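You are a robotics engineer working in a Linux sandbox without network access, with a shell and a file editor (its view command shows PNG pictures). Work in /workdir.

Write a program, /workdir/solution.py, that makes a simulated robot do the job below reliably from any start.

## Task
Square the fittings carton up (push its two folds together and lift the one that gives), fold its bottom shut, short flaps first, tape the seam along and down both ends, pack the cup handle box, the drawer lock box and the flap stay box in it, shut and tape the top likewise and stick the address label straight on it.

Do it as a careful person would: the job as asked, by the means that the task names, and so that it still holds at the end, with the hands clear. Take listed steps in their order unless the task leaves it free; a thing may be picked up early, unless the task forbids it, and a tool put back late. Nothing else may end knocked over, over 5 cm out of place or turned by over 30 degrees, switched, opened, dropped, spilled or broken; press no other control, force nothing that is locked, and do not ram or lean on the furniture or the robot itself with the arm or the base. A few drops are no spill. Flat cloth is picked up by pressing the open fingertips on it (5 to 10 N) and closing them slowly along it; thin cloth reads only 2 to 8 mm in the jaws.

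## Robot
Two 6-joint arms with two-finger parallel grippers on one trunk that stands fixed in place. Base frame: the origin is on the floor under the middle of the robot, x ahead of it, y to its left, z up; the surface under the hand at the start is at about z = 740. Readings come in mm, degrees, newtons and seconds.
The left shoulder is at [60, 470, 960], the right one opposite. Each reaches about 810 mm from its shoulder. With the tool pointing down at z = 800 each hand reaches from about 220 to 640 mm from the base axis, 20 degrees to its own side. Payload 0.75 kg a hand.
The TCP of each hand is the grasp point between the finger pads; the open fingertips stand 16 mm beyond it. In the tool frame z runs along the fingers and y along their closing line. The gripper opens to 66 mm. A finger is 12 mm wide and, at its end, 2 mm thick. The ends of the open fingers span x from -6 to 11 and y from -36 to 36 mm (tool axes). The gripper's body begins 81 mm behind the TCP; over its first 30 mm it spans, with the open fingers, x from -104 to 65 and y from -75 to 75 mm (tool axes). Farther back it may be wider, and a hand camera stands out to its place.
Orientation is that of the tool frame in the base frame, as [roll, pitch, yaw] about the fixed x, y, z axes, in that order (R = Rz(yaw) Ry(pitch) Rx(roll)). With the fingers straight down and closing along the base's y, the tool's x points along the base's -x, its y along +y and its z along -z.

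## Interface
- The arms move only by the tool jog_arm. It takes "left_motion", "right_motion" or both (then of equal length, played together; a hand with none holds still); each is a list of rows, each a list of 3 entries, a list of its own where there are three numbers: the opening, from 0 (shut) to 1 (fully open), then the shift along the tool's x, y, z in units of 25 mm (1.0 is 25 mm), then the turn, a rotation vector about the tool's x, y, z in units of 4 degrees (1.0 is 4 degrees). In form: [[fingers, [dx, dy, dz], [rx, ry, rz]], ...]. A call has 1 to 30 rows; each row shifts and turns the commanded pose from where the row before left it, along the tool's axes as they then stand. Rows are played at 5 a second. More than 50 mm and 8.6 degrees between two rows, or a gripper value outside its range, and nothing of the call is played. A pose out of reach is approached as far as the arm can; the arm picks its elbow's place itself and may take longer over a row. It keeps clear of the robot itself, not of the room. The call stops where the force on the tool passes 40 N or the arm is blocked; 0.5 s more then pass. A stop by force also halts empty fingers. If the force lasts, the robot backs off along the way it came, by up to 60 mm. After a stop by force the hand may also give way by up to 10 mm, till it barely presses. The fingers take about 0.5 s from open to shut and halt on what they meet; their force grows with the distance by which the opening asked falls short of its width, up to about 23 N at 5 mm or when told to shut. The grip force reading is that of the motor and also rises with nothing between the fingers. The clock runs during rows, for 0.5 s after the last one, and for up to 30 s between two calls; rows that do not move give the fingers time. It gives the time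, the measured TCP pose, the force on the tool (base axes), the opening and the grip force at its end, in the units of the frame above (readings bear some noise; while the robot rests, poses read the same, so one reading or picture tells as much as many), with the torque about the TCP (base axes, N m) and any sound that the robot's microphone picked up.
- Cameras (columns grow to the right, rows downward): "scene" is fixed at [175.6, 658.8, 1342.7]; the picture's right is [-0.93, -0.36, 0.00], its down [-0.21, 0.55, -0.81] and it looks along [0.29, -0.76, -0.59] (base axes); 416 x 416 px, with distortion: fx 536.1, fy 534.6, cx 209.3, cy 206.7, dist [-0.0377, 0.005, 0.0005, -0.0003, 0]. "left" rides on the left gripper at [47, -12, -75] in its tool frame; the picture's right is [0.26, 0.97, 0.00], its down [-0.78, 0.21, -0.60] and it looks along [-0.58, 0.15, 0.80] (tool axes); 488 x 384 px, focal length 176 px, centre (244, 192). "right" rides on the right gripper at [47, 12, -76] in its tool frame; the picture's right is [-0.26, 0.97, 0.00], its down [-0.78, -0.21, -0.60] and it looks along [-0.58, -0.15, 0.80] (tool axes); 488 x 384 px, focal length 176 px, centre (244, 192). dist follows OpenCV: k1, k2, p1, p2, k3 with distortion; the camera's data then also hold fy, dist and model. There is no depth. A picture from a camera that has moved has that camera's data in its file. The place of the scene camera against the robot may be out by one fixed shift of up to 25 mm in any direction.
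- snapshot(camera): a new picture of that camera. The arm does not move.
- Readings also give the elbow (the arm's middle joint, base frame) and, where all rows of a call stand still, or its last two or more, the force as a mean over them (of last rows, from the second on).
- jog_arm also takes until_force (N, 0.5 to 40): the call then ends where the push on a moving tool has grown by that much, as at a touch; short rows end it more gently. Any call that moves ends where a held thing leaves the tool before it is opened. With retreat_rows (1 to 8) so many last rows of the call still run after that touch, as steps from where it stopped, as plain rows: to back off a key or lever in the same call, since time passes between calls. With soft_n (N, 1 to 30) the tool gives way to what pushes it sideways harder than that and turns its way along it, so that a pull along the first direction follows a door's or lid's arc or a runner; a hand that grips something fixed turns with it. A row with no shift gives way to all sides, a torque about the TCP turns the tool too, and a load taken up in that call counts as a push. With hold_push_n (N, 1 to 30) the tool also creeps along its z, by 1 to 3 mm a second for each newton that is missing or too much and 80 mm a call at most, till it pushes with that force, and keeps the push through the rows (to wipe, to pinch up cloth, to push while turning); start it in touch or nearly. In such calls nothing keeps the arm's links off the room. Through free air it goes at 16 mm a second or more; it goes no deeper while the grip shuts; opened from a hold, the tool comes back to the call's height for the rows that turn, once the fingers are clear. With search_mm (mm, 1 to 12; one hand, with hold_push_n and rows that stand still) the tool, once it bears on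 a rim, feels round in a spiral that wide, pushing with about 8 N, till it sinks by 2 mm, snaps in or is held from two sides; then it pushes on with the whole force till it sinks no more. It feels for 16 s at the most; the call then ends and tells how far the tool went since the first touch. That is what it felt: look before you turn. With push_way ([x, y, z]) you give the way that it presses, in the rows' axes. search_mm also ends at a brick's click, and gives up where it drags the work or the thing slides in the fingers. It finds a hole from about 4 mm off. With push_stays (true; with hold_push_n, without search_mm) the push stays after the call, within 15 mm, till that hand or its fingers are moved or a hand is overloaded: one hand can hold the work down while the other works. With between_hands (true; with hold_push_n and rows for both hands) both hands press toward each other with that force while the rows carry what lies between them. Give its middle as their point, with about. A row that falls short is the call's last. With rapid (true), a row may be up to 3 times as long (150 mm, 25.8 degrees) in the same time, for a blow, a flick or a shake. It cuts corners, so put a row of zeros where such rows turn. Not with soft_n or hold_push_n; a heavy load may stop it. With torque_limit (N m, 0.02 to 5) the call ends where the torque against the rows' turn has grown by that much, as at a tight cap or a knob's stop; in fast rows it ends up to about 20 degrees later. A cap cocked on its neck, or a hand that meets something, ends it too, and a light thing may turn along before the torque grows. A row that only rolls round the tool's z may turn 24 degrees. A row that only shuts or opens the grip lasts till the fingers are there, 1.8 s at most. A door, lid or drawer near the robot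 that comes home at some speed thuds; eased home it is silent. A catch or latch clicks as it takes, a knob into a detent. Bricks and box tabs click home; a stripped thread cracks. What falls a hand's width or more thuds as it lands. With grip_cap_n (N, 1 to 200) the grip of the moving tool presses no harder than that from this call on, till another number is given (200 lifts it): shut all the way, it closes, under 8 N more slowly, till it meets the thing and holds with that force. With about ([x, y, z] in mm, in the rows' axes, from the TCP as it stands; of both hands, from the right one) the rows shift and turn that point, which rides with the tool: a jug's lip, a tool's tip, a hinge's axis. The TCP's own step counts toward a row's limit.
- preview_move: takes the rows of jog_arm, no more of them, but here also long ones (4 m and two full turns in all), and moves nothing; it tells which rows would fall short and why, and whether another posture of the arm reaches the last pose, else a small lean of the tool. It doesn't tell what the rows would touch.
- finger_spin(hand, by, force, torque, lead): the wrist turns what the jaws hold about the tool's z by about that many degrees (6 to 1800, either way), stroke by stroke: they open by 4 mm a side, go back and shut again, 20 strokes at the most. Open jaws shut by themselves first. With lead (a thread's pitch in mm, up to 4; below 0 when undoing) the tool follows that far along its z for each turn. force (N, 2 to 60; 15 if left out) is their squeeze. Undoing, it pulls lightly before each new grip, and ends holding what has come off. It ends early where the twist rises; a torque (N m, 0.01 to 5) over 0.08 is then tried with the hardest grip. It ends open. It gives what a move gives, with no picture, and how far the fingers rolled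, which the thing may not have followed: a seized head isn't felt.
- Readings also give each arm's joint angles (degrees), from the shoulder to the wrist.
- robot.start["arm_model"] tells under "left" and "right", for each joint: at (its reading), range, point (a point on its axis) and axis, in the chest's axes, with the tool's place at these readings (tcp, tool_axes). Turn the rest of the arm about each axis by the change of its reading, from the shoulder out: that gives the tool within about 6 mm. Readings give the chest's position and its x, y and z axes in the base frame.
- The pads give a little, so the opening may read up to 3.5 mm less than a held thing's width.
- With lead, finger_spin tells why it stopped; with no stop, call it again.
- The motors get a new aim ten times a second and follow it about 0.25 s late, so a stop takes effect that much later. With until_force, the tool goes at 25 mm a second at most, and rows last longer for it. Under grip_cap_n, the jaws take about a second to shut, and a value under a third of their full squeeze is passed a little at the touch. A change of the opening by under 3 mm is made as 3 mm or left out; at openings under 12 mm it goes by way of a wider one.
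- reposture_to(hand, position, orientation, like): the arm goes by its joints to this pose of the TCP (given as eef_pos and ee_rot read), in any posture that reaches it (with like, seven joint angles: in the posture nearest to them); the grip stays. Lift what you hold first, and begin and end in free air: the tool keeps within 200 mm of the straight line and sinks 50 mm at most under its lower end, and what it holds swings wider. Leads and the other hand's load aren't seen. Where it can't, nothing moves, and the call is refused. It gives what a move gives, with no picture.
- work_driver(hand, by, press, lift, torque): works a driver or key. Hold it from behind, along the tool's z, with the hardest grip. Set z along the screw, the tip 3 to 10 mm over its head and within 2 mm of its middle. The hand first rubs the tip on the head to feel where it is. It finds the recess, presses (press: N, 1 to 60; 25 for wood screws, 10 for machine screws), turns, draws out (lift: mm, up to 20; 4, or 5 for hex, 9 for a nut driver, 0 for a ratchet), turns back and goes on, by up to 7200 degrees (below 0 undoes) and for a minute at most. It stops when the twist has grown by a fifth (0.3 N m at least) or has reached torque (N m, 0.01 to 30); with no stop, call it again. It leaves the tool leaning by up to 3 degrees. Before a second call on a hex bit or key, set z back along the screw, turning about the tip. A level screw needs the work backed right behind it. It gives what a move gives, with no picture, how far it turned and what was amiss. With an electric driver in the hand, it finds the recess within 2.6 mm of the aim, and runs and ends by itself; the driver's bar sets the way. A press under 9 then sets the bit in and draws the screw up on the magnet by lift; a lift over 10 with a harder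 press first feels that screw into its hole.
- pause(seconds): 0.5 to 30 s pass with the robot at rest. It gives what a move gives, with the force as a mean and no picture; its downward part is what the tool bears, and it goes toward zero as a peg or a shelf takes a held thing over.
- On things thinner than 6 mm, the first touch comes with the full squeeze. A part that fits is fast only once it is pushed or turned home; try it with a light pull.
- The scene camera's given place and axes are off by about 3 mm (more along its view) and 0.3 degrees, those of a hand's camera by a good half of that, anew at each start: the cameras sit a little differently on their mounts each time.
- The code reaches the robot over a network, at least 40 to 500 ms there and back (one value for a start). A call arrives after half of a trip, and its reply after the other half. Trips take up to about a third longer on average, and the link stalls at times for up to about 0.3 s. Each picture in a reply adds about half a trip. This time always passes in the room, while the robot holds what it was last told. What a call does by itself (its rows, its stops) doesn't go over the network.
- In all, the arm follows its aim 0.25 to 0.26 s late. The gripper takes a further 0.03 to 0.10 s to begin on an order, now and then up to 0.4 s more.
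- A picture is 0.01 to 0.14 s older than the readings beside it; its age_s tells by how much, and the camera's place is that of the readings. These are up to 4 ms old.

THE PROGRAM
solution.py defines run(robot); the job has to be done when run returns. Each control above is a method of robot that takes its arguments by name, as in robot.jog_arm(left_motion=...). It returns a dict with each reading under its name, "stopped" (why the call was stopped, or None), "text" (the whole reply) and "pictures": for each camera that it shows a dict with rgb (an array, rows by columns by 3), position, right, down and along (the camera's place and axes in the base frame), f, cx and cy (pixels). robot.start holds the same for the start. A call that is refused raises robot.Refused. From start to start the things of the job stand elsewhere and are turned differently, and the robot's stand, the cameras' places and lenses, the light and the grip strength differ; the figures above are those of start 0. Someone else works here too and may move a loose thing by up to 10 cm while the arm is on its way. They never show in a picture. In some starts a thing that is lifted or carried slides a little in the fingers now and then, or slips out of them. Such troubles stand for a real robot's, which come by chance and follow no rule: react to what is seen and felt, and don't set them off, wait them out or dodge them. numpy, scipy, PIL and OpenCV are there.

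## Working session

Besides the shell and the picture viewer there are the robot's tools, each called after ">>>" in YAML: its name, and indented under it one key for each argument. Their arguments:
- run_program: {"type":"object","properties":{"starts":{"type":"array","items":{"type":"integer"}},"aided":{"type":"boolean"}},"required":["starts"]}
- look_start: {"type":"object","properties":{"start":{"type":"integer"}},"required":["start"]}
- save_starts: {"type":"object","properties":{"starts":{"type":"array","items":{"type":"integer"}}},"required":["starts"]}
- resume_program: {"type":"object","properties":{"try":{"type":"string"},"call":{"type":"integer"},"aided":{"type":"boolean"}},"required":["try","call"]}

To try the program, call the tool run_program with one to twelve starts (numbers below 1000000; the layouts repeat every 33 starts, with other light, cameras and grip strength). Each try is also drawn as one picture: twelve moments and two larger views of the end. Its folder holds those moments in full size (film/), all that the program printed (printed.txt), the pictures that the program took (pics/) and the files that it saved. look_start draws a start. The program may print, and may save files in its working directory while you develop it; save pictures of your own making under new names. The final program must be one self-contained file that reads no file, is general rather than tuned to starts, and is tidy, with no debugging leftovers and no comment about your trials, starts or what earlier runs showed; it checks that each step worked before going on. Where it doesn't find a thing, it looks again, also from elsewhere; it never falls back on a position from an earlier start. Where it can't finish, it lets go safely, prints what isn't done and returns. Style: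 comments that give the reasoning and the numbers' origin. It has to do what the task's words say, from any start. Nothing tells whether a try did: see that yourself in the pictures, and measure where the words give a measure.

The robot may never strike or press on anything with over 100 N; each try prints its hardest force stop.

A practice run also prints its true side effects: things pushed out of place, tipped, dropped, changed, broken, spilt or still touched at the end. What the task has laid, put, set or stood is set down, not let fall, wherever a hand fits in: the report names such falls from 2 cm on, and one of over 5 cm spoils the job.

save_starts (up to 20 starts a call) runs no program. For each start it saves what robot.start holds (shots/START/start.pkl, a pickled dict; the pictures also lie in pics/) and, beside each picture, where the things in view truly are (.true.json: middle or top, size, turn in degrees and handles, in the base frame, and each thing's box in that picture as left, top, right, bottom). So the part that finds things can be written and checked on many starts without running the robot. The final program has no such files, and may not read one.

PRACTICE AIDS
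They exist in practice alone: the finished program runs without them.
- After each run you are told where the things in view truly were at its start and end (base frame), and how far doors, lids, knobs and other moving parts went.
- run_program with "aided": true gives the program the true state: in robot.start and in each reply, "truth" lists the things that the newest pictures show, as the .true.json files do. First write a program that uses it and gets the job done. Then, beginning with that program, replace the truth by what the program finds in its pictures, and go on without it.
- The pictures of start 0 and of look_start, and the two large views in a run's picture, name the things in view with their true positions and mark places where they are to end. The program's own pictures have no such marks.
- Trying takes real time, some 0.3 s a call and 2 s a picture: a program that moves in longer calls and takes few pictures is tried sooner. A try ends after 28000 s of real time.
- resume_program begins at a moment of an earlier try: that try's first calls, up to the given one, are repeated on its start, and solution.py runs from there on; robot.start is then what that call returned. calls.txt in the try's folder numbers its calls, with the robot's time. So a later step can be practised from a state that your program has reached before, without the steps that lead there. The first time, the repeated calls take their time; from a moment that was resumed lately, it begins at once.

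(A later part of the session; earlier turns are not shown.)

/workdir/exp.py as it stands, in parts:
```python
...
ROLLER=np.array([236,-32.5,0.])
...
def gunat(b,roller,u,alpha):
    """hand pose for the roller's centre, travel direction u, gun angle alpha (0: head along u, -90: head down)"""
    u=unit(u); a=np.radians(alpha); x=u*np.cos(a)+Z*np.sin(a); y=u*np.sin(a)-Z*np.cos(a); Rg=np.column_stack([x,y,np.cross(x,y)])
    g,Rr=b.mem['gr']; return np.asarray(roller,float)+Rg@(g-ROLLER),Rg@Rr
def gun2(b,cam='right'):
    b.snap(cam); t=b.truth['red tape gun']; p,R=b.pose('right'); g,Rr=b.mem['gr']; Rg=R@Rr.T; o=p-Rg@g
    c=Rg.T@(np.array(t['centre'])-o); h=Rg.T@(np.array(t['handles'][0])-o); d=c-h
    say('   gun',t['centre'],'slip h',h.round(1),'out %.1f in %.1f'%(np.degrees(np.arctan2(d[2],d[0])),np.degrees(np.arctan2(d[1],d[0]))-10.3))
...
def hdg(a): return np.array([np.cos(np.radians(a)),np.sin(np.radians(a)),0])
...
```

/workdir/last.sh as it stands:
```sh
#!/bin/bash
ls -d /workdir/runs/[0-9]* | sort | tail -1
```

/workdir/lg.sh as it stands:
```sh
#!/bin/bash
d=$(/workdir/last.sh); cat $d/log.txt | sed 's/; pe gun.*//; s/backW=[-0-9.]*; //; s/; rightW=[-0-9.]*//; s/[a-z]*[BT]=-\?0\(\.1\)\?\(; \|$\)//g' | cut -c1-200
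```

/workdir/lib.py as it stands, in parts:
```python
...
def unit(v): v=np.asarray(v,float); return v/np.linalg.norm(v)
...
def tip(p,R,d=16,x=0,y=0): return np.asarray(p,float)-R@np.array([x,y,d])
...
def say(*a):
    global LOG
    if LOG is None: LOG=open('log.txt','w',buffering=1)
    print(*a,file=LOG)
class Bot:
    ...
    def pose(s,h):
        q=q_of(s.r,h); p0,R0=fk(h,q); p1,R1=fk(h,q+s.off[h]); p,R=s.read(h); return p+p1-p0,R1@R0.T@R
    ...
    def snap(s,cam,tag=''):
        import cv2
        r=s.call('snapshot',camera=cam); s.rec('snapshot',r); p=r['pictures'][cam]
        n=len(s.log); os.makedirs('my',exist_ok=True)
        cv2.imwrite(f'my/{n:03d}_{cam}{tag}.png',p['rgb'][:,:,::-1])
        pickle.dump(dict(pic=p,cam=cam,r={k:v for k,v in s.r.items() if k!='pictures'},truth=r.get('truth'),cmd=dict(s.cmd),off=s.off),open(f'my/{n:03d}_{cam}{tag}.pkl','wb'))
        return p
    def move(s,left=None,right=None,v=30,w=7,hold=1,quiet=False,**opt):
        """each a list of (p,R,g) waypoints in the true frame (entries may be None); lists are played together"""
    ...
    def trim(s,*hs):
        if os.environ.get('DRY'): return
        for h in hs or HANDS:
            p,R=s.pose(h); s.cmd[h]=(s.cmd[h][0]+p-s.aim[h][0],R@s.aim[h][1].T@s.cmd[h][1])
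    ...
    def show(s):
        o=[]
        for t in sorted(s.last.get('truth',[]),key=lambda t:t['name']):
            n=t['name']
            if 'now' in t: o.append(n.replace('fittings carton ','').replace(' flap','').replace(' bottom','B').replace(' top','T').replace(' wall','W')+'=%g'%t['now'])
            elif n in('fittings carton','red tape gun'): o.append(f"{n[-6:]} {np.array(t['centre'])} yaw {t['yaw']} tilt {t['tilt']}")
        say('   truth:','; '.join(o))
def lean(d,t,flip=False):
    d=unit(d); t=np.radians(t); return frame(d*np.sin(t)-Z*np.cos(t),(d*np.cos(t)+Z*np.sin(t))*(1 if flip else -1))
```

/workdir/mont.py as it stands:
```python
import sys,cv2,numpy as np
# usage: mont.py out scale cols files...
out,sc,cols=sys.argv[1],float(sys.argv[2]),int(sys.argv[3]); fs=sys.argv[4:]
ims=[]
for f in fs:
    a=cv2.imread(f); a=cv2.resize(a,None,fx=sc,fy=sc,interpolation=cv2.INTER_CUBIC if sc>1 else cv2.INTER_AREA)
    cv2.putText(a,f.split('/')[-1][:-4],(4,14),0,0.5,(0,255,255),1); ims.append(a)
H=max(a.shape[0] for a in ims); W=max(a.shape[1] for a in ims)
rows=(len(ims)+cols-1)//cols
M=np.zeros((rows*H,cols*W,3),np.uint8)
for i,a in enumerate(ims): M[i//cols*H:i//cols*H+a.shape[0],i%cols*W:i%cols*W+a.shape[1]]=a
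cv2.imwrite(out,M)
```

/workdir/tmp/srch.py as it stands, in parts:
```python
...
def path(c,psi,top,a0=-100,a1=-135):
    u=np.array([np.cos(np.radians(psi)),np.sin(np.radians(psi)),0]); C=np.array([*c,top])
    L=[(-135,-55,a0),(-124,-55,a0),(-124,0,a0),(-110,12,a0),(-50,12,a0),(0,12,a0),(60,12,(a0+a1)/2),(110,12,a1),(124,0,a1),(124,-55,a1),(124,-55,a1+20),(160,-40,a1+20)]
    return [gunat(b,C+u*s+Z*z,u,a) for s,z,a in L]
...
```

View /workdir/tmp/m.png

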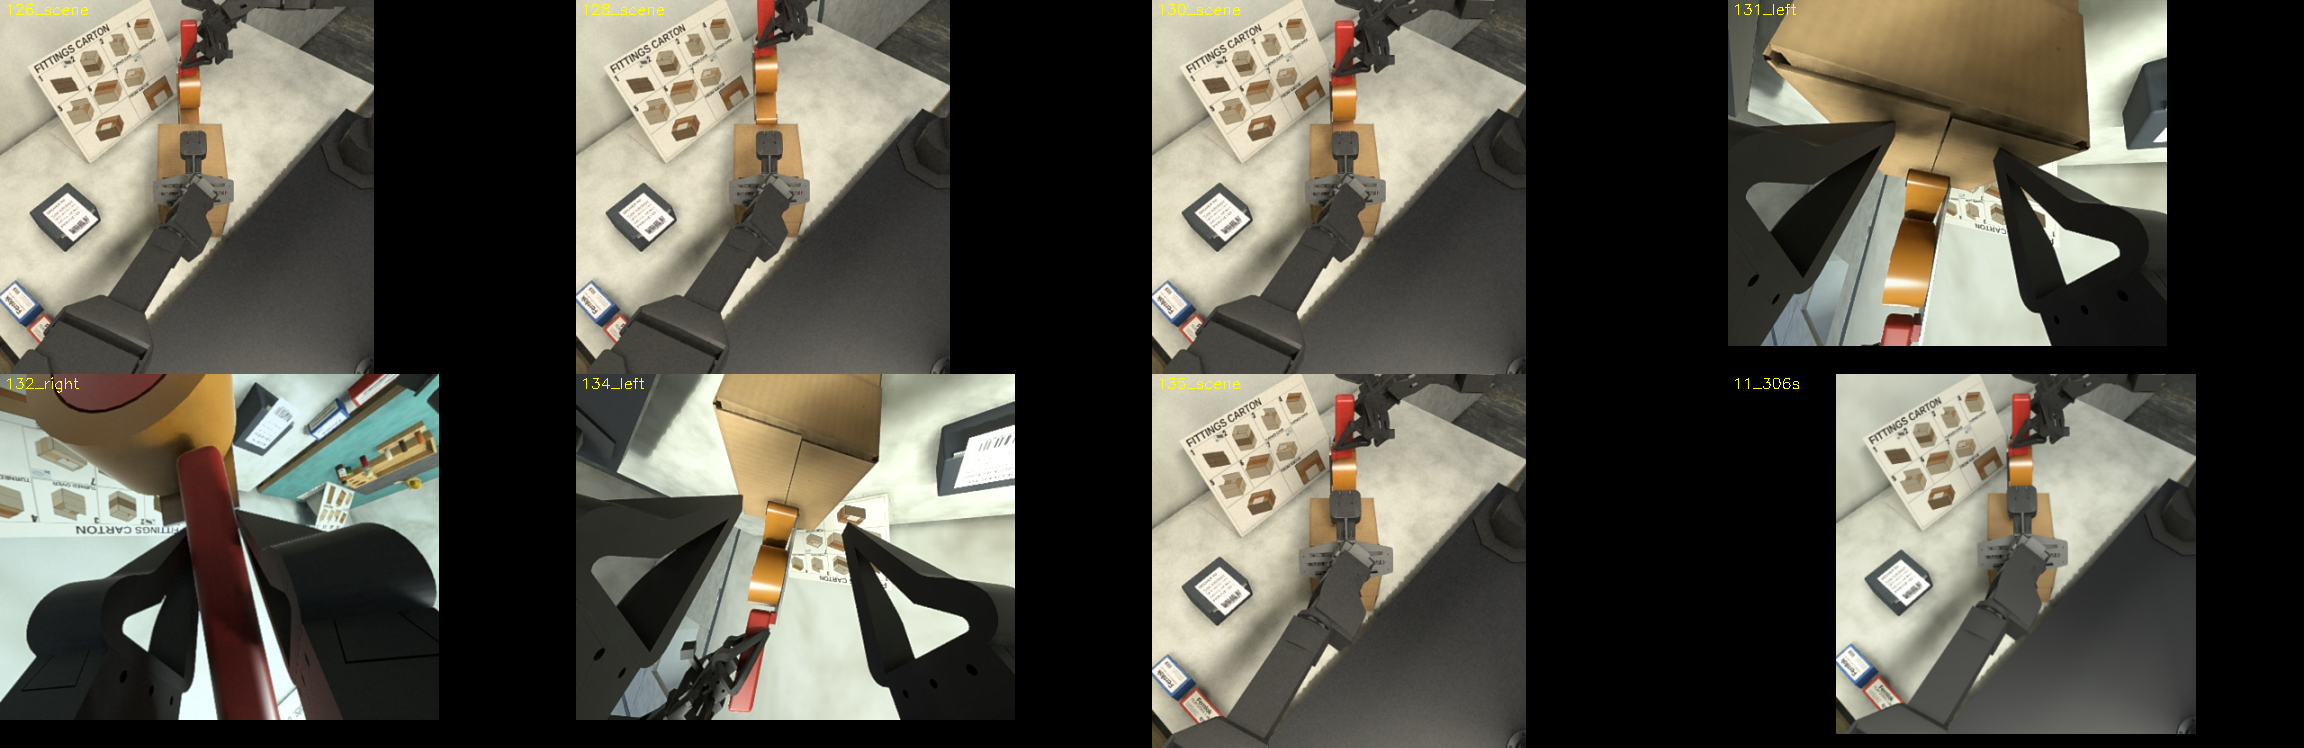

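```bash
cd /workdir
cat >> exp.py <<'E'
def GG(b,C,u):
    def G(s,z,al,f=0,d=0):
        p,R=gunat(b,C+u*s+Z*z,u,al); dd=u*np.cos(np.radians(d))+Z*np.sin(np.radians(d))
        return p,R,0.0,np.r_[dd*f,C+u*s+Z*z-p]
    return G
E
cat > solution.py <<'E'
import sys; sys.path.insert(0,'/workdir')
from exp import *
def run(robot):
    b=Bot(robot,'035',135)
    c,psi=np.array([349,-116]),133; u=hdg(psi); n=hdg(psi-90); C=np.array([c[0],c[1],920.5]); G=GG(b,C,u)
    RL=lean(-hdg(70),55)
    def L(z,f=0,s=20,m=52): return tip(C+u*s+n*m+Z*z,RL),RL,0.0,-Z*f
    b.move(left=[L(90,0,100,90),L(25)]); b.trim('left'); b.move(left=[L(4,12)],v=8); b.snap('left')
    b.move(right=[G(40,12,-110,8,-90),G(112,12,-135,8,-90)],v=8,w=3); b.show(); gun2(b,'left')
    b.move(right=[G(112+12*np.cos(np.radians(a)),12*np.sin(np.radians(a)),-135,6,a-180) for a in (60,30,0)]+[G(124,-58,-135,6,180)],v=6); b.show(); gun2(b,'left'); b.snap('scene')
    for al in (-128,-120,-110,-100):
        b.move(right=G(124+max(0,27.7*np.cos(np.radians(al+60))-12),-58,al,6,180),v=5,w=3); b.show()
    b.snap('scene'); b.snap('left')
    b.move(right=G(160,-58,-100),v=5); b.snap('scene'); b.snap('left'); b.show()
E
python3 dry.py 27 035 135
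```

```text
dry lines 18
```

>>> resume_program:
  try: "runs/035_start27"
  call: 135
  aided: true

```text
start 27: the program ran to its end; ended at 335 s after 18 calls; force stops 0; side effects: fittings carton back bottom is still touched; carton gun is still touched; picture: runs/036_start27/film.png
truly, at the start (base frame, mm): fittings carton middle [380.0, -155.0, 742.0], turned -90.0 degrees; cup handle box middle [277.0, 168.0, 761.0], turned 119.0 degrees; fittings carton inside top [335.0, -155.0, 818.0], turned -90.0 degrees; drawer lock box middle [398.0, 225.0, 760.0], turned -78.0 degrees; flap stay box middle [404.0, 70.0, 757.0], turned -167.0 degrees; address label middle [505.0, 140.0, 815.0], turned -90.0 degrees; fittings carton back wall middle [380.0, -305.0, 751.0], turned to 178.0 degrees (shut 90.0, open 0.0); fittings carton back bottom flap middle [291.0, -305.0, 751.0], turned to 0.0 degrees (shut 90.0, open 0.0); fittings carton left wall middle [380.0, -120.0, 748.0], turned to 2.0 degrees (shut 90.0, open 0.0); fittings carton front bottom flap middle [291.0, -155.0, 742.0], turned to 0.0 degrees (shut 90.0, open 0.0); fittings carton left bottom flap middle [295.0, -120.0, 748.0], turned to 0.0 degrees (shut 90.0, open 0.0); fittings carton back top flap middle [469.0, -305.0, 751.0], turned to 0.0 degrees (shut 90.0, open 0.0); fittings carton front top flap middle [469.0, -155.0, 742.0], turned to 0.0 degrees (shut 90.0, open 0.0); fittings carton left top flap middle [465.0, -120.0, 748.0], turned to 0.0 degrees (shut 90.0, open 0.0); label feeder middle [531.0, 140.0, 777.0], turned -90.0 degrees; leaflet middle [739.0, -230.0, 873.0], turned -90.0 degrees
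truly, at the end (base frame, mm): cup handle box middle [252.0, 399.0, 761.0], turned 90.0 degrees; fittings carton inside top [349.0, -117.0, 911.0], turned -47.0 degrees; drawer lock box middle [448.0, 346.0, 760.0], turned 1.0 degrees; flap stay box middle [339.0, 347.0, 757.0], turned -180.0 degrees; address label middle [505.0, 140.0, 815.0], turned -90.0 degrees; fittings carton back bottom flap middle [380.0, -94.0, 917.0], turned to 90.3 degrees (shut 90.0, open 0.0); fittings carton back wall middle [408.0, -67.0, 866.0], turned to 91.5 degrees (shut 90.0, open 0.0); fittings carton left bottom flap middle [299.0, -65.0, 913.0], turned to 90.0 degrees (shut 90.0, open 0.0); red tape gun middle [255.0, -22.0, 1014.0], turned -57.0 degrees; fittings carton front bottom flap middle [321.0, -144.0, 917.0], turned to 90.3 degrees (shut 90.0, open 0.0); fittings carton left wall middle [274.0, -37.0, 866.0], turned to 88.5 degrees (shut 90.0, open 0.0); fittings carton back top flap middle [408.0, -67.0, 778.0], turned to 0.1 degrees (shut 90.0, open 0.0); fittings carton left top flap middle [274.0, -37.0, 781.0], turned to -0.0 degrees (shut 90.0, open 0.0); fittings carton front top flap middle [294.0, -169.0, 778.0], turned to 2.1 degrees (shut 90.0, open 0.0); label feeder middle [531.0, 140.0, 777.0], turned -90.0 degrees; leaflet middle [739.0, -230.0, 873.0], turned -90.0 degrees
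truly, parts that move: fittings carton back wall turns from 90 (shut) to 0 (open) degrees: 178 at the start, 91.2 to 178 on the way, 91.5 at the end; fittings carton back bottom flap turns from 90 (shut) to 0 (open) degrees: 0 at the start, 0 to 90.3 on the way, 90.3 at the end; fittings carton left wall turns from 90 (shut) to 0 (open) degrees: 2 at the start, 2 to 88.8 on the way, 88.5 at the end; fittings carton front bottom flap turns from 90 (shut) to 0 (open) degrees: 0 at the start, 0 to 90.3 on the way, 90.3 at the end; fittings carton left bottom flap turns from 90 (shut) to 0 (open) degrees: 0 at the start, 0 to 90 on the way, 90 at the end; fittings carton back top flap turns from 90 (shut) to 0 (open) degrees: 0 at the start, -1 to 0.1 on the way, 0.1 at the end; fittings carton front top flap turns from 90 (shut) to 0 (open) degrees: 0 at the start, 0 to 3.7 on the way, 2.1 at the end; fittings carton left top flap turns from 90 (shut) to 0 (open) degrees: 0 at the start, 0 to 0 on the way, -0 at the end
```

```bash
cd /workdir; ./lg.sh | sed 's/leftB.*//';  d=$(./last.sh); python3 mont.py tmp/m.png 0.9 4 $d/my/*.png
```

```text
#136 t=309.4 l [378. -54. 955.] err [-1.6 -1.8 -0.6] a0.8 F [-3.  4.  1.] o 0.0
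#137 t=310.7 l [378. -54. 934.] err [ 0.1 -1.9  0.6] a0.8 F [-2.  2. 17.] o 0.0
   {'heard': 'rip, rip, rip, rip'}
   {'heard': 'rip'}
#140 t=319.6 r [ 194.   61. 1101.] err [ -4.1   4.  -14.5] a1.8 F [ 2. -4. -5.] o 21.8
   truth: carton [ 293. -169.  866.] yaw -47.0 tilt 90; backB=90.3; frontB=90.3; 
   gun [222.0, 13.0, 1058.0] slip h [-1.9  6.8  3.7] out 0.1 in -0.5
   {'heard': 'snap'}
#142 t=323.7 r [ 186.   69. 1031.] err [ 8.1 -2.3 -3.8] a2.2 F [-2.  2. -2.] o 22.2
   truth: carton [ 292. -170.  866.] yaw -47.0 tilt 90; backB=90.3; backT=-0.2; frontB=90.3; 
   gun [223.0, 15.0, 999.0] slip h [-2.8  8.5  0.7] out 3.4 in -4.0
#145 t=325.9 r [ 200.   54. 1045.] err [ 2.8 -1.2 -5.9] a2.3 F [-3.  8. -3.] o 22.2
   truth: carton [ 293. -170.  866.] yaw -47.0 tilt 90; backB=90.3; backT=-0.2; frontB=90.3; 
#146 t=327.8 r [ 217.   36. 1057.] err [-0.4  0.6 -2.3] a2.3 F [-4.  8. -2.] o 22.2
   truth: carton [ 293. -170.  866.] yaw -47.0 tilt 90; backB=90.3; frontB=90.2; 
#147 t=330.0 r [ 238.   13. 1067.] err [-3.2  1.9  2.6] a1.9 F [-3.  9.  1.] o 22.2
   truth: carton [ 293. -170.  866.] yaw -47.0 tilt 90; backB=90.3; frontB=90.2; 
#148 t=332.1 r [ 261.  -11. 1071.] err [-4.   2.2  8.5] a1.4 F [-4.  7.  4.] o 22.2
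   truth: carton [ 293. -170.  866.] yaw -47.0 tilt 90; backB=90.3; frontB=90.3; 
#151 t=334.3 r [ 242.    9. 1071.] err [ 0.5 -0.5 -1.5] a1.4 F [ 0. -4. -5.] o 21.8
   truth: backB=90.3; frontB=90.3; frontT=2.1; 
```

View /workdir/tmp/m.png

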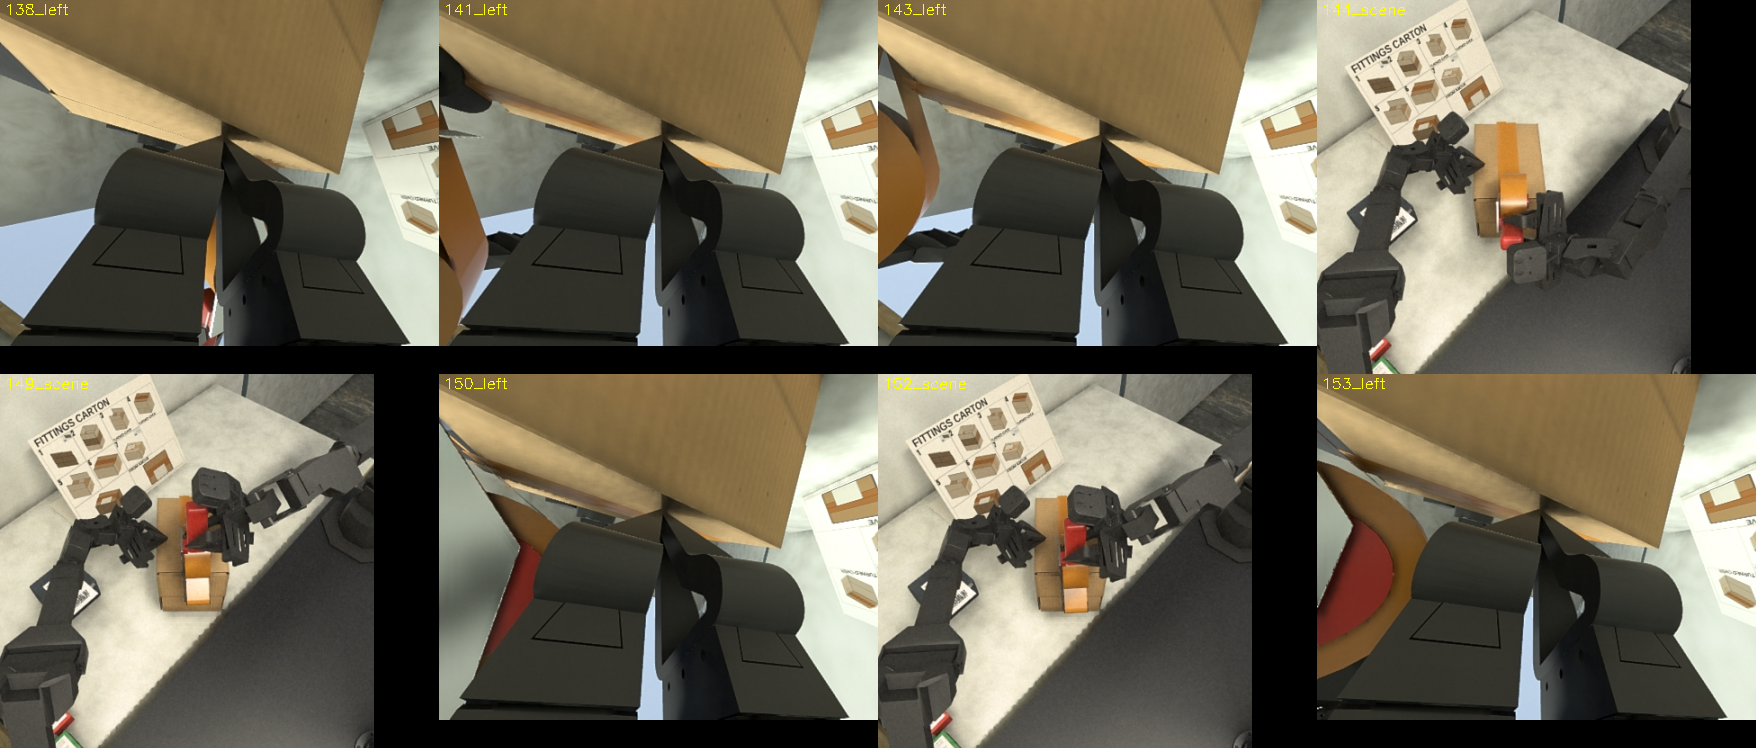

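```bash
cd /workdir
cat >> exp.py <<'E'
def roller(b,C,u):
    p,R=b.pose('right'); g,Rr=b.mem['gr']; Rg=R@Rr.T; r=p+Rg@(ROLLER-g); t=b.truth['red tape gun']; n=np.cross(u,Z); B=np.array([u,n,Z])
    d=unit(np.array(t['centre'])-t['handles'][0]); d0=Rg@hdg(10.3); ax=np.cross(d0,d); Rt=Rot.from_rotvec(ax).as_matrix()@Rg
    rt=np.array(t['centre'])+Rt@(ROLLER-np.array([93.4,17,0]))
    al=lambda Rg:np.degrees(np.arctan2(Rg[2,0],Rg[:,0]@u))
    say('   roller by hand',(B@(r-C)).round(1),'al %.1f'%al(Rg),' by truth',(B@(rt-C)).round(),'al %.1f'%al(Rt))
E
cat > solution.py <<'E'
import sys; sys.path.insert(0,'/workdir')
from exp import *
def run(robot):
    b=Bot(robot,'036',153)
    c,psi=np.array([349,-116]),133; u=hdg(psi); n=hdg(psi-90); C=np.array([c[0],c[1],920.5]); G=GG(b,C,u)
    b.move(right=[G(160,50,-100),G(-170,50,-90)]); b.snap('scene'); roller(b,C,u)
    b.move(left=(b.aim['left'][0]+[0,40,60],None)); b.snap('left')
    RL=lean(-u,45); b.move(left=(tip(C+u*150+Z*40,RL),RL,1.0)); b.snap('left'); b.snap('scene')
E
python3 dry.py 27 036 153
```

```text
dry lines 4
```

>>> resume_program:
  try: "runs/036_start27"
  call: 153
  aided: true

```text
start 27: the program ran to its end; ended at 343 s after 7 calls; force stops 0; side effects: carton gun is still touched; picture: runs/037_start27/film.png
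truly, at the start (base frame, mm): fittings carton middle [380.0, -155.0, 742.0], turned -90.0 degrees; cup handle box middle [277.0, 168.0, 761.0], turned 119.0 degrees; fittings carton inside top [335.0, -155.0, 818.0], turned -90.0 degrees; drawer lock box middle [398.0, 225.0, 760.0], turned -78.0 degrees; flap stay box middle [404.0, 70.0, 757.0], turned -167.0 degrees; address label middle [505.0, 140.0, 815.0], turned -90.0 degrees; fittings carton back wall middle [380.0, -305.0, 751.0], turned to 178.0 degrees (shut 90.0, open 0.0); fittings carton back bottom flap middle [291.0, -305.0, 751.0], turned to 0.0 degrees (shut 90.0, open 0.0); fittings carton left wall middle [380.0, -120.0, 748.0], turned to 2.0 degrees (shut 90.0, open 0.0); fittings carton front bottom flap middle [291.0, -155.0, 742.0], turned to 0.0 degrees (shut 90.0, open 0.0); fittings carton left bottom flap middle [295.0, -120.0, 748.0], turned to 0.0 degrees (shut 90.0, open 0.0); fittings carton back top flap middle [469.0, -305.0, 751.0], turned to 0.0 degrees (shut 90.0, open 0.0); fittings carton front top flap middle [469.0, -155.0, 742.0], turned to 0.0 degrees (shut 90.0, open 0.0); fittings carton left top flap middle [465.0, -120.0, 748.0], turned to 0.0 degrees (shut 90.0, open 0.0); label feeder middle [531.0, 140.0, 777.0], turned -90.0 degrees; leaflet middle [739.0, -230.0, 873.0], turned -90.0 degrees
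truly, at the end (base frame, mm): fittings carton middle [293.0, -170.0, 866.0], turned -47.0 degrees; fittings carton inside top [349.0, -117.0, 911.0], turned -47.0 degrees; drawer lock box middle [448.0, 346.0, 760.0], turned 1.0 degrees; flap stay box middle [339.0, 347.0, 757.0], turned -180.0 degrees; address label middle [505.0, 140.0, 815.0], turned -90.0 degrees; red tape gun middle [499.0, -279.0, 1116.0], turned 142.0 degrees; fittings carton left bottom flap middle [299.0, -65.0, 913.0], turned to 90.0 degrees (shut 90.0, open 0.0); fittings carton left wall middle [274.0, -37.0, 866.0], turned to 88.5 degrees (shut 90.0, open 0.0); fittings carton front bottom flap middle [321.0, -144.0, 917.0], turned to 90.2 degrees (shut 90.0, open 0.0); fittings carton back bottom flap middle [380.0, -94.0, 917.0], turned to 90.3 degrees (shut 90.0, open 0.0); fittings carton left top flap middle [274.0, -37.0, 782.0], turned to -0.0 degrees (shut 90.0, open 0.0); fittings carton back wall middle [408.0, -67.0, 866.0], turned to 91.5 degrees (shut 90.0, open 0.0); fittings carton back top flap middle [408.0, -67.0, 778.0], turned to 0.1 degrees (shut 90.0, open 0.0); label feeder middle [531.0, 140.0, 777.0], turned -90.0 degrees; leaflet middle [739.0, -230.0, 873.0], turned -90.0 degrees
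truly, parts that move: fittings carton back wall turns from 90 (shut) to 0 (open) degrees: 178 at the start, 91.5 to 178 on the way, 91.5 at the end; fittings carton back bottom flap turns from 90 (shut) to 0 (open) degrees: 0 at the start, 0 to 90.3 on the way, 90.3 at the end; fittings carton left wall turns from 90 (shut) to 0 (open) degrees: 2 at the start, 2 to 88.5 on the way, 88.5 at the end; fittings carton front bottom flap turns from 90 (shut) to 0 (open) degrees: 0 at the start, 0 to 90.3 on the way, 90.2 at the end; fittings carton left bottom flap turns from 90 (shut) to 0 (open) degrees: 0 at the start, 0 to 90 on the way, 90 at the end; fittings carton back top flap turns from 90 (shut) to 0 (open) degrees: 0 at the start, 0 to 0.1 on the way, 0.1 at the end; fittings carton front top flap turns from 90 (shut) to 0 (open) degrees: 0 at the start, 0 to 2.1 on the way, 2.1 at the end; fittings carton left top flap turns from 90 (shut) to 0 (open) degrees: 0 at the start, 0 to 0 on the way, -0 at the end
```

```bash
cd /workdir; ./lg.sh | sed 's/leftB.*//';  d=$(./last.sh); python3 mont.py tmp/m.png 1.3 2 $d/my/155_scene.png $d/my/159_left.png
```

```text
#154 t=338.7 r [ 492. -259. 1177.] err [-0.8 -0.9  2.6] a0.4 F [-3. -2. -6.] o 21.8
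   roller by hand [-169.7    0.2   52.6] al -89.9  by truth [-166.   -2.   55.] al -87.8
#156 t=340.2 l [378. -14. 994.] err [ 1.4  0.8 -2.1] a0.2 F [ 4. -4. -1.] o 0.0
#158 t=343.1 l [239.   2. 972.] err [ 1.2 -0.7  1.8] a0.5 F [ 0.  3. -1.] o 65.9
```

View /workdir/tmp/m.png

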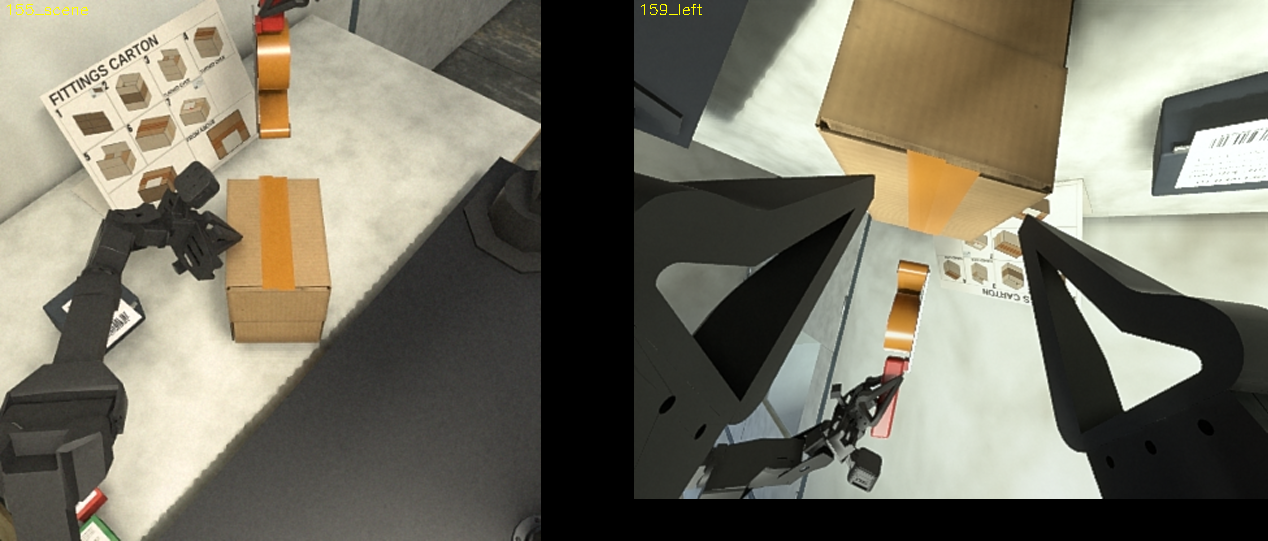

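```bash
cd /workdir; cat > solution.py <<'E'
import sys; sys.path.insert(0,'/workdir')
from exp import *
def run(robot):
    b=Bot(robot,'036',138)
    c,psi=np.array([349,-116]),133; u=hdg(psi); n=hdg(psi-90); C=np.array([c[0],c[1],920.5]); G=GG(b,C,u); A=-150
    def st(): b.snap('scene') if 0 else None; roller(b,C,u)
    b.move(right=[G(30,12,-115,6,-90),G(95,12,A,4,-90)],v=8,w=3); b.snap('scene'); st()
    b.move(right=[G(112,12,A,3,-90),G(112+8.5,8.5,A,3,-135)],v=5); st()
    for z in (0,-20,-40,-58):
        b.move(right=[G(124,z,A,4,180)],v=5); st()
    for al in (-143,-136,-130,-124,-118,-110):
        r=b.move(right=G(124+max(0,27.7*np.cos(np.radians(al+60))*0-12),-58,al,4,180),v=5,w=3); st()
        if 'snap' in r.get('heard',''): break
    b.move(right=[G(150,-58,al),G(160,50,-100),G(-170,50,-90)]); b.snap('scene')
    b.move(left=(b.aim['left'][0]+[0,40,60],None))
    RL=lean(-u,45); b.move(left=(tip(C+u*150+Z*40,RL),RL,1.0)); b.snap('left')
E
python3 dry.py 27 036 138
```

```text
dry lines 27
```

```bash
cd /workdir && ls && cat solution.py && cat lib.py
```

```text
__pycache__
dry.py
exp.py
last.sh
lg.sh
lib.py
mont.py
pics
runs
shots
solution.py
start0
tmp
vis.py
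import sys; sys.path.insert(0,'/workdir')
from exp import *
def run(robot):
    b=Bot(robot,'036',138)
    c,psi=np.array([349,-116]),133; u=hdg(psi); n=hdg(psi-90); C=np.array([c[0],c[1],920.5]); G=GG(b,C,u); A=-150
    def st(): b.snap('scene') if 0 else None; roller(b,C,u)
    b.move(right=[G(30,12,-115,6,-90),G(95,12,A,4,-90)],v=8,w=3); b.snap('scene'); st()
    b.move(right=[G(112,12,A,3,-90),G(112+8.5,8.5,A,3,-135)],v=5); st()
    for z in (0,-20,-40,-58):
        b.move(right=[G(124,z,A,4,180)],v=5); st()
    for al in (-143,-136,-130,-124,-118,-110):
        r=b.move(right=G(124+max(0,27.7*np.cos(np.radians(al+60))*0-12),-58,al,4,180),v=5,w=3); st()
        if 'snap' in r.get('heard',''): break
    b.move(right=[G(150,-58,al),G(160,50,-100),G(-170,50,-90)]); b.snap('scene')
    b.move(left=(b.aim['left'][0]+[0,40,60],None))
    RL=lean(-u,45); b.move(left=(tip(C+u*150+Z*40,RL),RL,1.0)); b.snap('left')
import numpy as np, pickle, os, time
from scipy.spatial.transform import Rotation as Rot
np.set_printoptions(precision=2,suppress=True,linewidth=150)
HANDS=('left','right')
SH={'left':np.array([60,470,960.]),'right':np.array([60,-470,960.])}
SG={'left':-1,'right':1}
def unit(v): v=np.asarray(v,float); return v/np.linalg.norm(v)
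def R_of(rpy): return Rot.from_euler('xyz',rpy,degrees=True).as_matrix()
def rot(axis,deg): return Rot.from_rotvec(unit(axis)*np.radians(deg)).as_matrix()
X,Y,Z=np.eye(3)
def frame(z,x=None,y=None):
    z=unit(z)
    if x is None: x=np.cross(y,z)
    x=np.array(x,float); x=unit(x-z*(x@z))
    return np.column_stack([x,np.cross(z,x),z])
def rx(a): c,s=np.cos(a),np.sin(a); return np.array([[1,0,0],[0,c,-s],[0,s,c]])
def ry(a): c,s=np.cos(a),np.sin(a); return np.array([[c,0,s],[0,1,0],[-s,0,c]])
def rz(a): c,s=np.cos(a),np.sin(a); return np.array([[c,-s,0],[s,c,0],[0,0,1]])
LO=np.array([-175,-104,2,-175,-105,-175.]); HI=np.array([175,70,178,175,126,175.])
def fk(h,q,full=False):
    q=np.radians(q); s=SG[h]
    R1=rz(s*q[0]); R2=R1@ry(q[1]); el=SH[h]+R2@np.array([60,0,300.])
    R3=R2@ry(q[2]); w=el+R3[:,2]*300
    R4=R3@rz(s*q[3]); R5=R4@ry(q[4]); R6=R5@rz(s*q[5]); p=w+R6[:,2]*199.7
    if full: return p,R6,[SH[h],SH[h],el,el,w,w],[s*Z,R1[:,1],R2[:,1],s*R3[:,2],R4[:,1],s*R5[:,2]]
    return p,R6
def ik(h,p,R,near=None):
    s=SG[h]; w=np.asarray(p)-R[:,2]*199.7-SH[h]
    az=np.arctan2(w[1],w[0]); r=np.hypot(w[0],w[1]); d=np.hypot(r,w[2]); a=np.hypot(60,300)
    if d>a+300-0.01: return None
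    q2=np.arctan2(r,w[2])-np.arccos((a*a+d*d-300**2)/(2*a*d))-np.arctan2(60,300)
    q3=np.pi-np.arccos((a*a+300**2-d*d)/(2*a*300))+np.arctan2(60,300)
    M=(rz(az)@ry(q2+q3)).T@R
    best=None
    for sg in (1,-1):
        q5=sg*np.arccos(np.clip(M[2,2],-1,1)); q4=np.arctan2(sg*M[1,2],sg*M[0,2]); q6=np.arctan2(sg*M[2,1],-sg*M[2,0])
        q=np.degrees([s*az,q2,q3,s*q4,q5,s*q6])
        c=np.abs(q-near).sum() if near is not None else abs(q[3])
        if best is None or c<best[0]: best=(c,q)
    return best[1]
def margin(q): return -99 if q is None else min((q-LO).min(),(HI-q).min())
def q_of(r,h): q=r[h+'_joint angles']; return np.array(q[:2]+q[3:])
def interp(a,b,t):
    return (a[0]+(b[0]-a[0])*t, a[1]@Rot.from_rotvec(Rot.from_matrix(a[1].T@b[1]).as_rotvec()*t).as_matrix())
def tip(p,R,d=16,x=0,y=0): return np.asarray(p,float)-R@np.array([x,y,d])
def shoulder_load(h,q):
    p,R,pts,ax=fk(h,q,True); el,w=pts[2],pts[4]; rad=np.cross(ax[1],Z)
    return 9.81e-3*sum(m*((c-SH[h])@rad) for m,c in((0.8,SH[h]+(el-SH[h])*0.7),(0.75,(el+w)/2),(1.05,w+R[:,2]*66)))
OFF={27:dict(left=[-1.1,-0.3,0.1,2.1,1.0,1.2],right=[-1.4,0,-0.4,3.2,1.5,-1.6]),30:dict(left=[-.4,0,.3,1.5,-.5,3.6],right=[.6,-.1,.2,-1.6,-.1,0])}
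COMP=np.array([.6,.25,.27,.5,.4,3.5])
LOG=None
def say(*a):
    global LOG
    if LOG is None: LOG=open('log.txt','w',buffering=1)
    print(*a,file=LOG)
class Bot:
    def __init__(s,robot,src=None,call=None,off=27):
        import glob
        s.robot=robot; s.r=robot.start; s.log=[]; s.off={h:np.array(OFF[off][h]) for h in HANDS}
        if src:
            L=pickle.load(open(glob.glob(f'/workdir/runs/{src}*/log.pkl')[0],'rb'))
            s.log=L[:call]; e=s.log[-1]; s.cmd=dict(e['cmd']); s.g=dict(e['g']); s.mem=e['mem']; s.aim=dict(e['aim']); s.dir=dict(e['dir']); s.q=dict(e['q'])
            s.r=[x['r'] for x in s.log if 'left_eef_pos' in x['r']][-1]
        else:
            s.cmd={h:s.read(h) for h in HANDS}; s.g={h:1.0 for h in HANDS}; s.mem={}
            s.aim={h:s.pose(h) for h in HANDS}; s.dir={h:np.zeros(6) for h in HANDS}; s.q={h:q_of(s.r,h)+s.off[h] for h in HANDS}
        s.truth={t['name']:t for t in robot.start.get('truth',[])}
    def read(s,h): return np.array(s.r[h+'_eef_pos']),R_of(s.r[h+'_ee_rot'])
    def pose(s,h):
        q=q_of(s.r,h); p0,R0=fk(h,q); p1,R1=fk(h,q+s.off[h]); p,R=s.read(h); return p+p1-p0,R1@R0.T@R
    def call(s,name,**k):
        r=getattr(s.robot,name)(**k)
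        if 'left_eef_pos' in r: s.r=r
        s.last=r
        for t in r.get('truth',[]): s.truth[t['name']]=t
        return r
    def rec(s,name,r):
        s.log.append(dict(name=name,cmd=dict(s.cmd),g=dict(s.g),mem=dict(s.mem),aim=dict(s.aim),dir=dict(s.dir),q=dict(s.q),r={k:v for k,v in r.items() if k!='pictures'}))
        pickle.dump(s.log,open('log.pkl','wb'))
    def snap(s,cam,tag=''):
        import cv2
        r=s.call('snapshot',camera=cam); s.rec('snapshot',r); p=r['pictures'][cam]
        n=len(s.log); os.makedirs('my',exist_ok=True)
        cv2.imwrite(f'my/{n:03d}_{cam}{tag}.png',p['rgb'][:,:,::-1])
        pickle.dump(dict(pic=p,cam=cam,r={k:v for k,v in s.r.items() if k!='pictures'},truth=r.get('truth'),cmd=dict(s.cmd),off=s.off),open(f'my/{n:03d}_{cam}{tag}.pkl','wb'))
        return p
    def move(s,left=None,right=None,v=30,w=7,hold=1,quiet=False,**opt):
        """each a list of (p,R,g) waypoints in the true frame (entries may be None); lists are played together"""
        W={'left':left,'right':right}; W={h:([x] if isinstance(x,tuple) else x) for h,x in W.items() if x is not None}
        s.F=s.mem.setdefault('F',{h:np.zeros(6) for h in HANDS}); s.F=s.mem['F']=dict(s.F); F1={}; m=max(len(x) for x in W.values()); seq={h:[] for h in W}; cur={h:s.aim[h] for h in W}; g={h:s.g[h] for h in W}
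        for i in range(m):
            n=1; tg={}
            for h in W:
                wp=W[h][min(i,len(W[h])-1)]; tg[h]=(np.array(cur[h][0] if wp[0] is None else wp[0],float),cur[h][1] if wp[1] is None else wp[1])
                if len(wp)>2 and wp[2] is not None: g[h]=wp[2]
                F1[h]=np.r_[wp[3] if len(wp)>3 else np.zeros(3),np.zeros(6)][:6]; F1[h][3:]=F1[h][3:] if F1[h][3:].any() else tg[h][1][:,2]*12
                n=max(n,int(np.ceil(np.linalg.norm(tg[h][0]-cur[h][0])/v)),int(np.ceil(np.degrees(Rot.from_matrix(cur[h][1].T@tg[h][1]).magnitude())/w)))
            for h in W:
                seq[h]+=[interp(cur[h],tg[h],(k+1)/n)+(g[h],s.F[h]+(F1[h]-s.F[h])*(k+1)/n) for k in range(n)]; cur[h]=tg[h]; s.F[h]=F1[h]
        for h in W: seq[h]+=[seq[h][-1]]*hold
        N=len(next(iter(seq.values())))
        k=-30; tries=0
        while k+30<N:
            k+=30; a={}
            for h in W:
                rows=[]; p0,R0=s.cmd[h]; worst=99; low=99
                for p,R,gg,F in seq[h][k:k+30]:
                    s.aim[h]=(p,R); q=ik(h,p,R,s.q[h]); worst=min(worst,margin(q))
                    if q is None: raise RuntimeError(f'unreachable {h} {p}')
                    if q is not None:
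                        low=min(low,abs(q[4]))
                        s.dir[h]=d=np.clip(s.dir[h]+(q-s.q[h])/0.4,-1,1); s.q[h]=q; T=shoulder_load(h,q)
                        e=-d*np.array([.08,.065*T+.22,.42,.2,.2,.1]); e[1]+=.065*T-.1
                        _,_,pts,ax=fk(h,q,True); at=p+R[:,2]*12
                        if len(F)==6: at=p+F[3:]
                        e-=COMP*np.array([a@np.cross((at-c)/1000,F[:3]) for c,a in zip(pts,ax)])
                        p,R=fk(h,q-s.off[h]-e)
                    rows.append([float(gg),(R0.T@(p-p0)/25).tolist(),(Rot.from_matrix(R0.T@R).as_rotvec(degrees=True)/4).tolist()]); p0,R0=p,R
                if worst<1 or low<12: say('  !! reach',h,round(worst),'q5min',round(low),s.q[h].round())
                a[h+'_motion']=rows; s.cmd[h]=(p0,R0); s.g[h]=gg
            r=s.call('jog_arm',**a,**opt)
            if r['stopped']:
                say('  STOP',r['stopped'])
                for h in HANDS: s.sync(h)
            extra=[k for k in r if not any(k.startswith(x) for x in ('left_','right_','chest','clock','text','stopped','truth','pictures','stops so','left joints','right joints'))]
            if extra: say('  ',{k:r[k] for k in extra})
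            s.rec('jog',r)
            if r['stopped']:
                if 'held thing' in r['stopped'] and tries<3: tries+=1; k=min(k+int(r['stopped'].split('row ')[1].split()[0].strip(':'))-1,N-2)-30
                else: break
        if not quiet:
            say(f"#{len(s.log)} t={r['clock']}",' | '.join(f"{h[0]} {s.aim[h][0].round()} err {(s.pose(h)[0]-s.aim[h][0]).round(1)} a{np.degrees(Rot.from_matrix(s.pose(h)[1]@s.aim[h][1].T).magnitude()):.1f} F {np.round(r.get(h+'_mean force',r[h+'_wrist_force']))} o {r[h+'_opening']}" for h in W))
        return r
    def repost(s,h,p,R,sg,g=None):
        q=ik(h,p,R,np.array([0,0,90,0,60*sg,0]))
        if q[4]*sg<0: q=np.array([*q[:3],(q[3]+360)%360-180,-q[4],(q[5]+360)%360-180])
        qr=q-s.off[h]; p1,R1=fk(h,qr)
        r=s.call('reposture_to',hand=h,position=p1.tolist(),orientation=Rot.from_matrix(R1).as_euler('xyz',degrees=True).tolist(),like=[qr[0],qr[1],0,*qr[2:]])
        s.cmd[h]=(p1,R1); s.aim[h]=(np.array(p,float),R); s.q[h]=q; s.rec('repost',r)
        say(f"#{len(s.log)} t={r['clock']} repost {h} want {q.round()} got {(q_of(r,h)+s.off[h]).round()} err {(s.pose(h)[0]-p).round(1)} {r['stopped']}")
    def trim(s,*hs):
        if os.environ.get('DRY'): return
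        for h in hs or HANDS:
            p,R=s.pose(h); s.cmd[h]=(s.cmd[h][0]+p-s.aim[h][0],R@s.aim[h][1].T@s.cmd[h][1])
    def sync(s,h): s.cmd[h]=s.read(h); s.aim[h]=s.pose(h); s.q[h]=q_of(s.r,h)+s.off[h]
    def pause(s,t):
        r=s.call('pause',seconds=t); s.rec('pause',r); return r
    def show(s):
        o=[]
        for t in sorted(s.last.get('truth',[]),key=lambda t:t['name']):
            n=t['name']
            if 'now' in t: o.append(n.replace('fittings carton ','').replace(' flap','').replace(' bottom','B').replace(' top','T').replace(' wall','W')+'=%g'%t['now'])
            elif n in('fittings carton','red tape gun'): o.append(f"{n[-6:]} {np.array(t['centre'])} yaw {t['yaw']} tilt {t['tilt']}")
        say('   truth:','; '.join(o))
def lean(d,t,flip=False):
    d=unit(d); t=np.radians(t); return frame(d*np.sin(t)-Z*np.cos(t),(d*np.cos(t)+Z*np.sin(t))*(1 if flip else -1))
```

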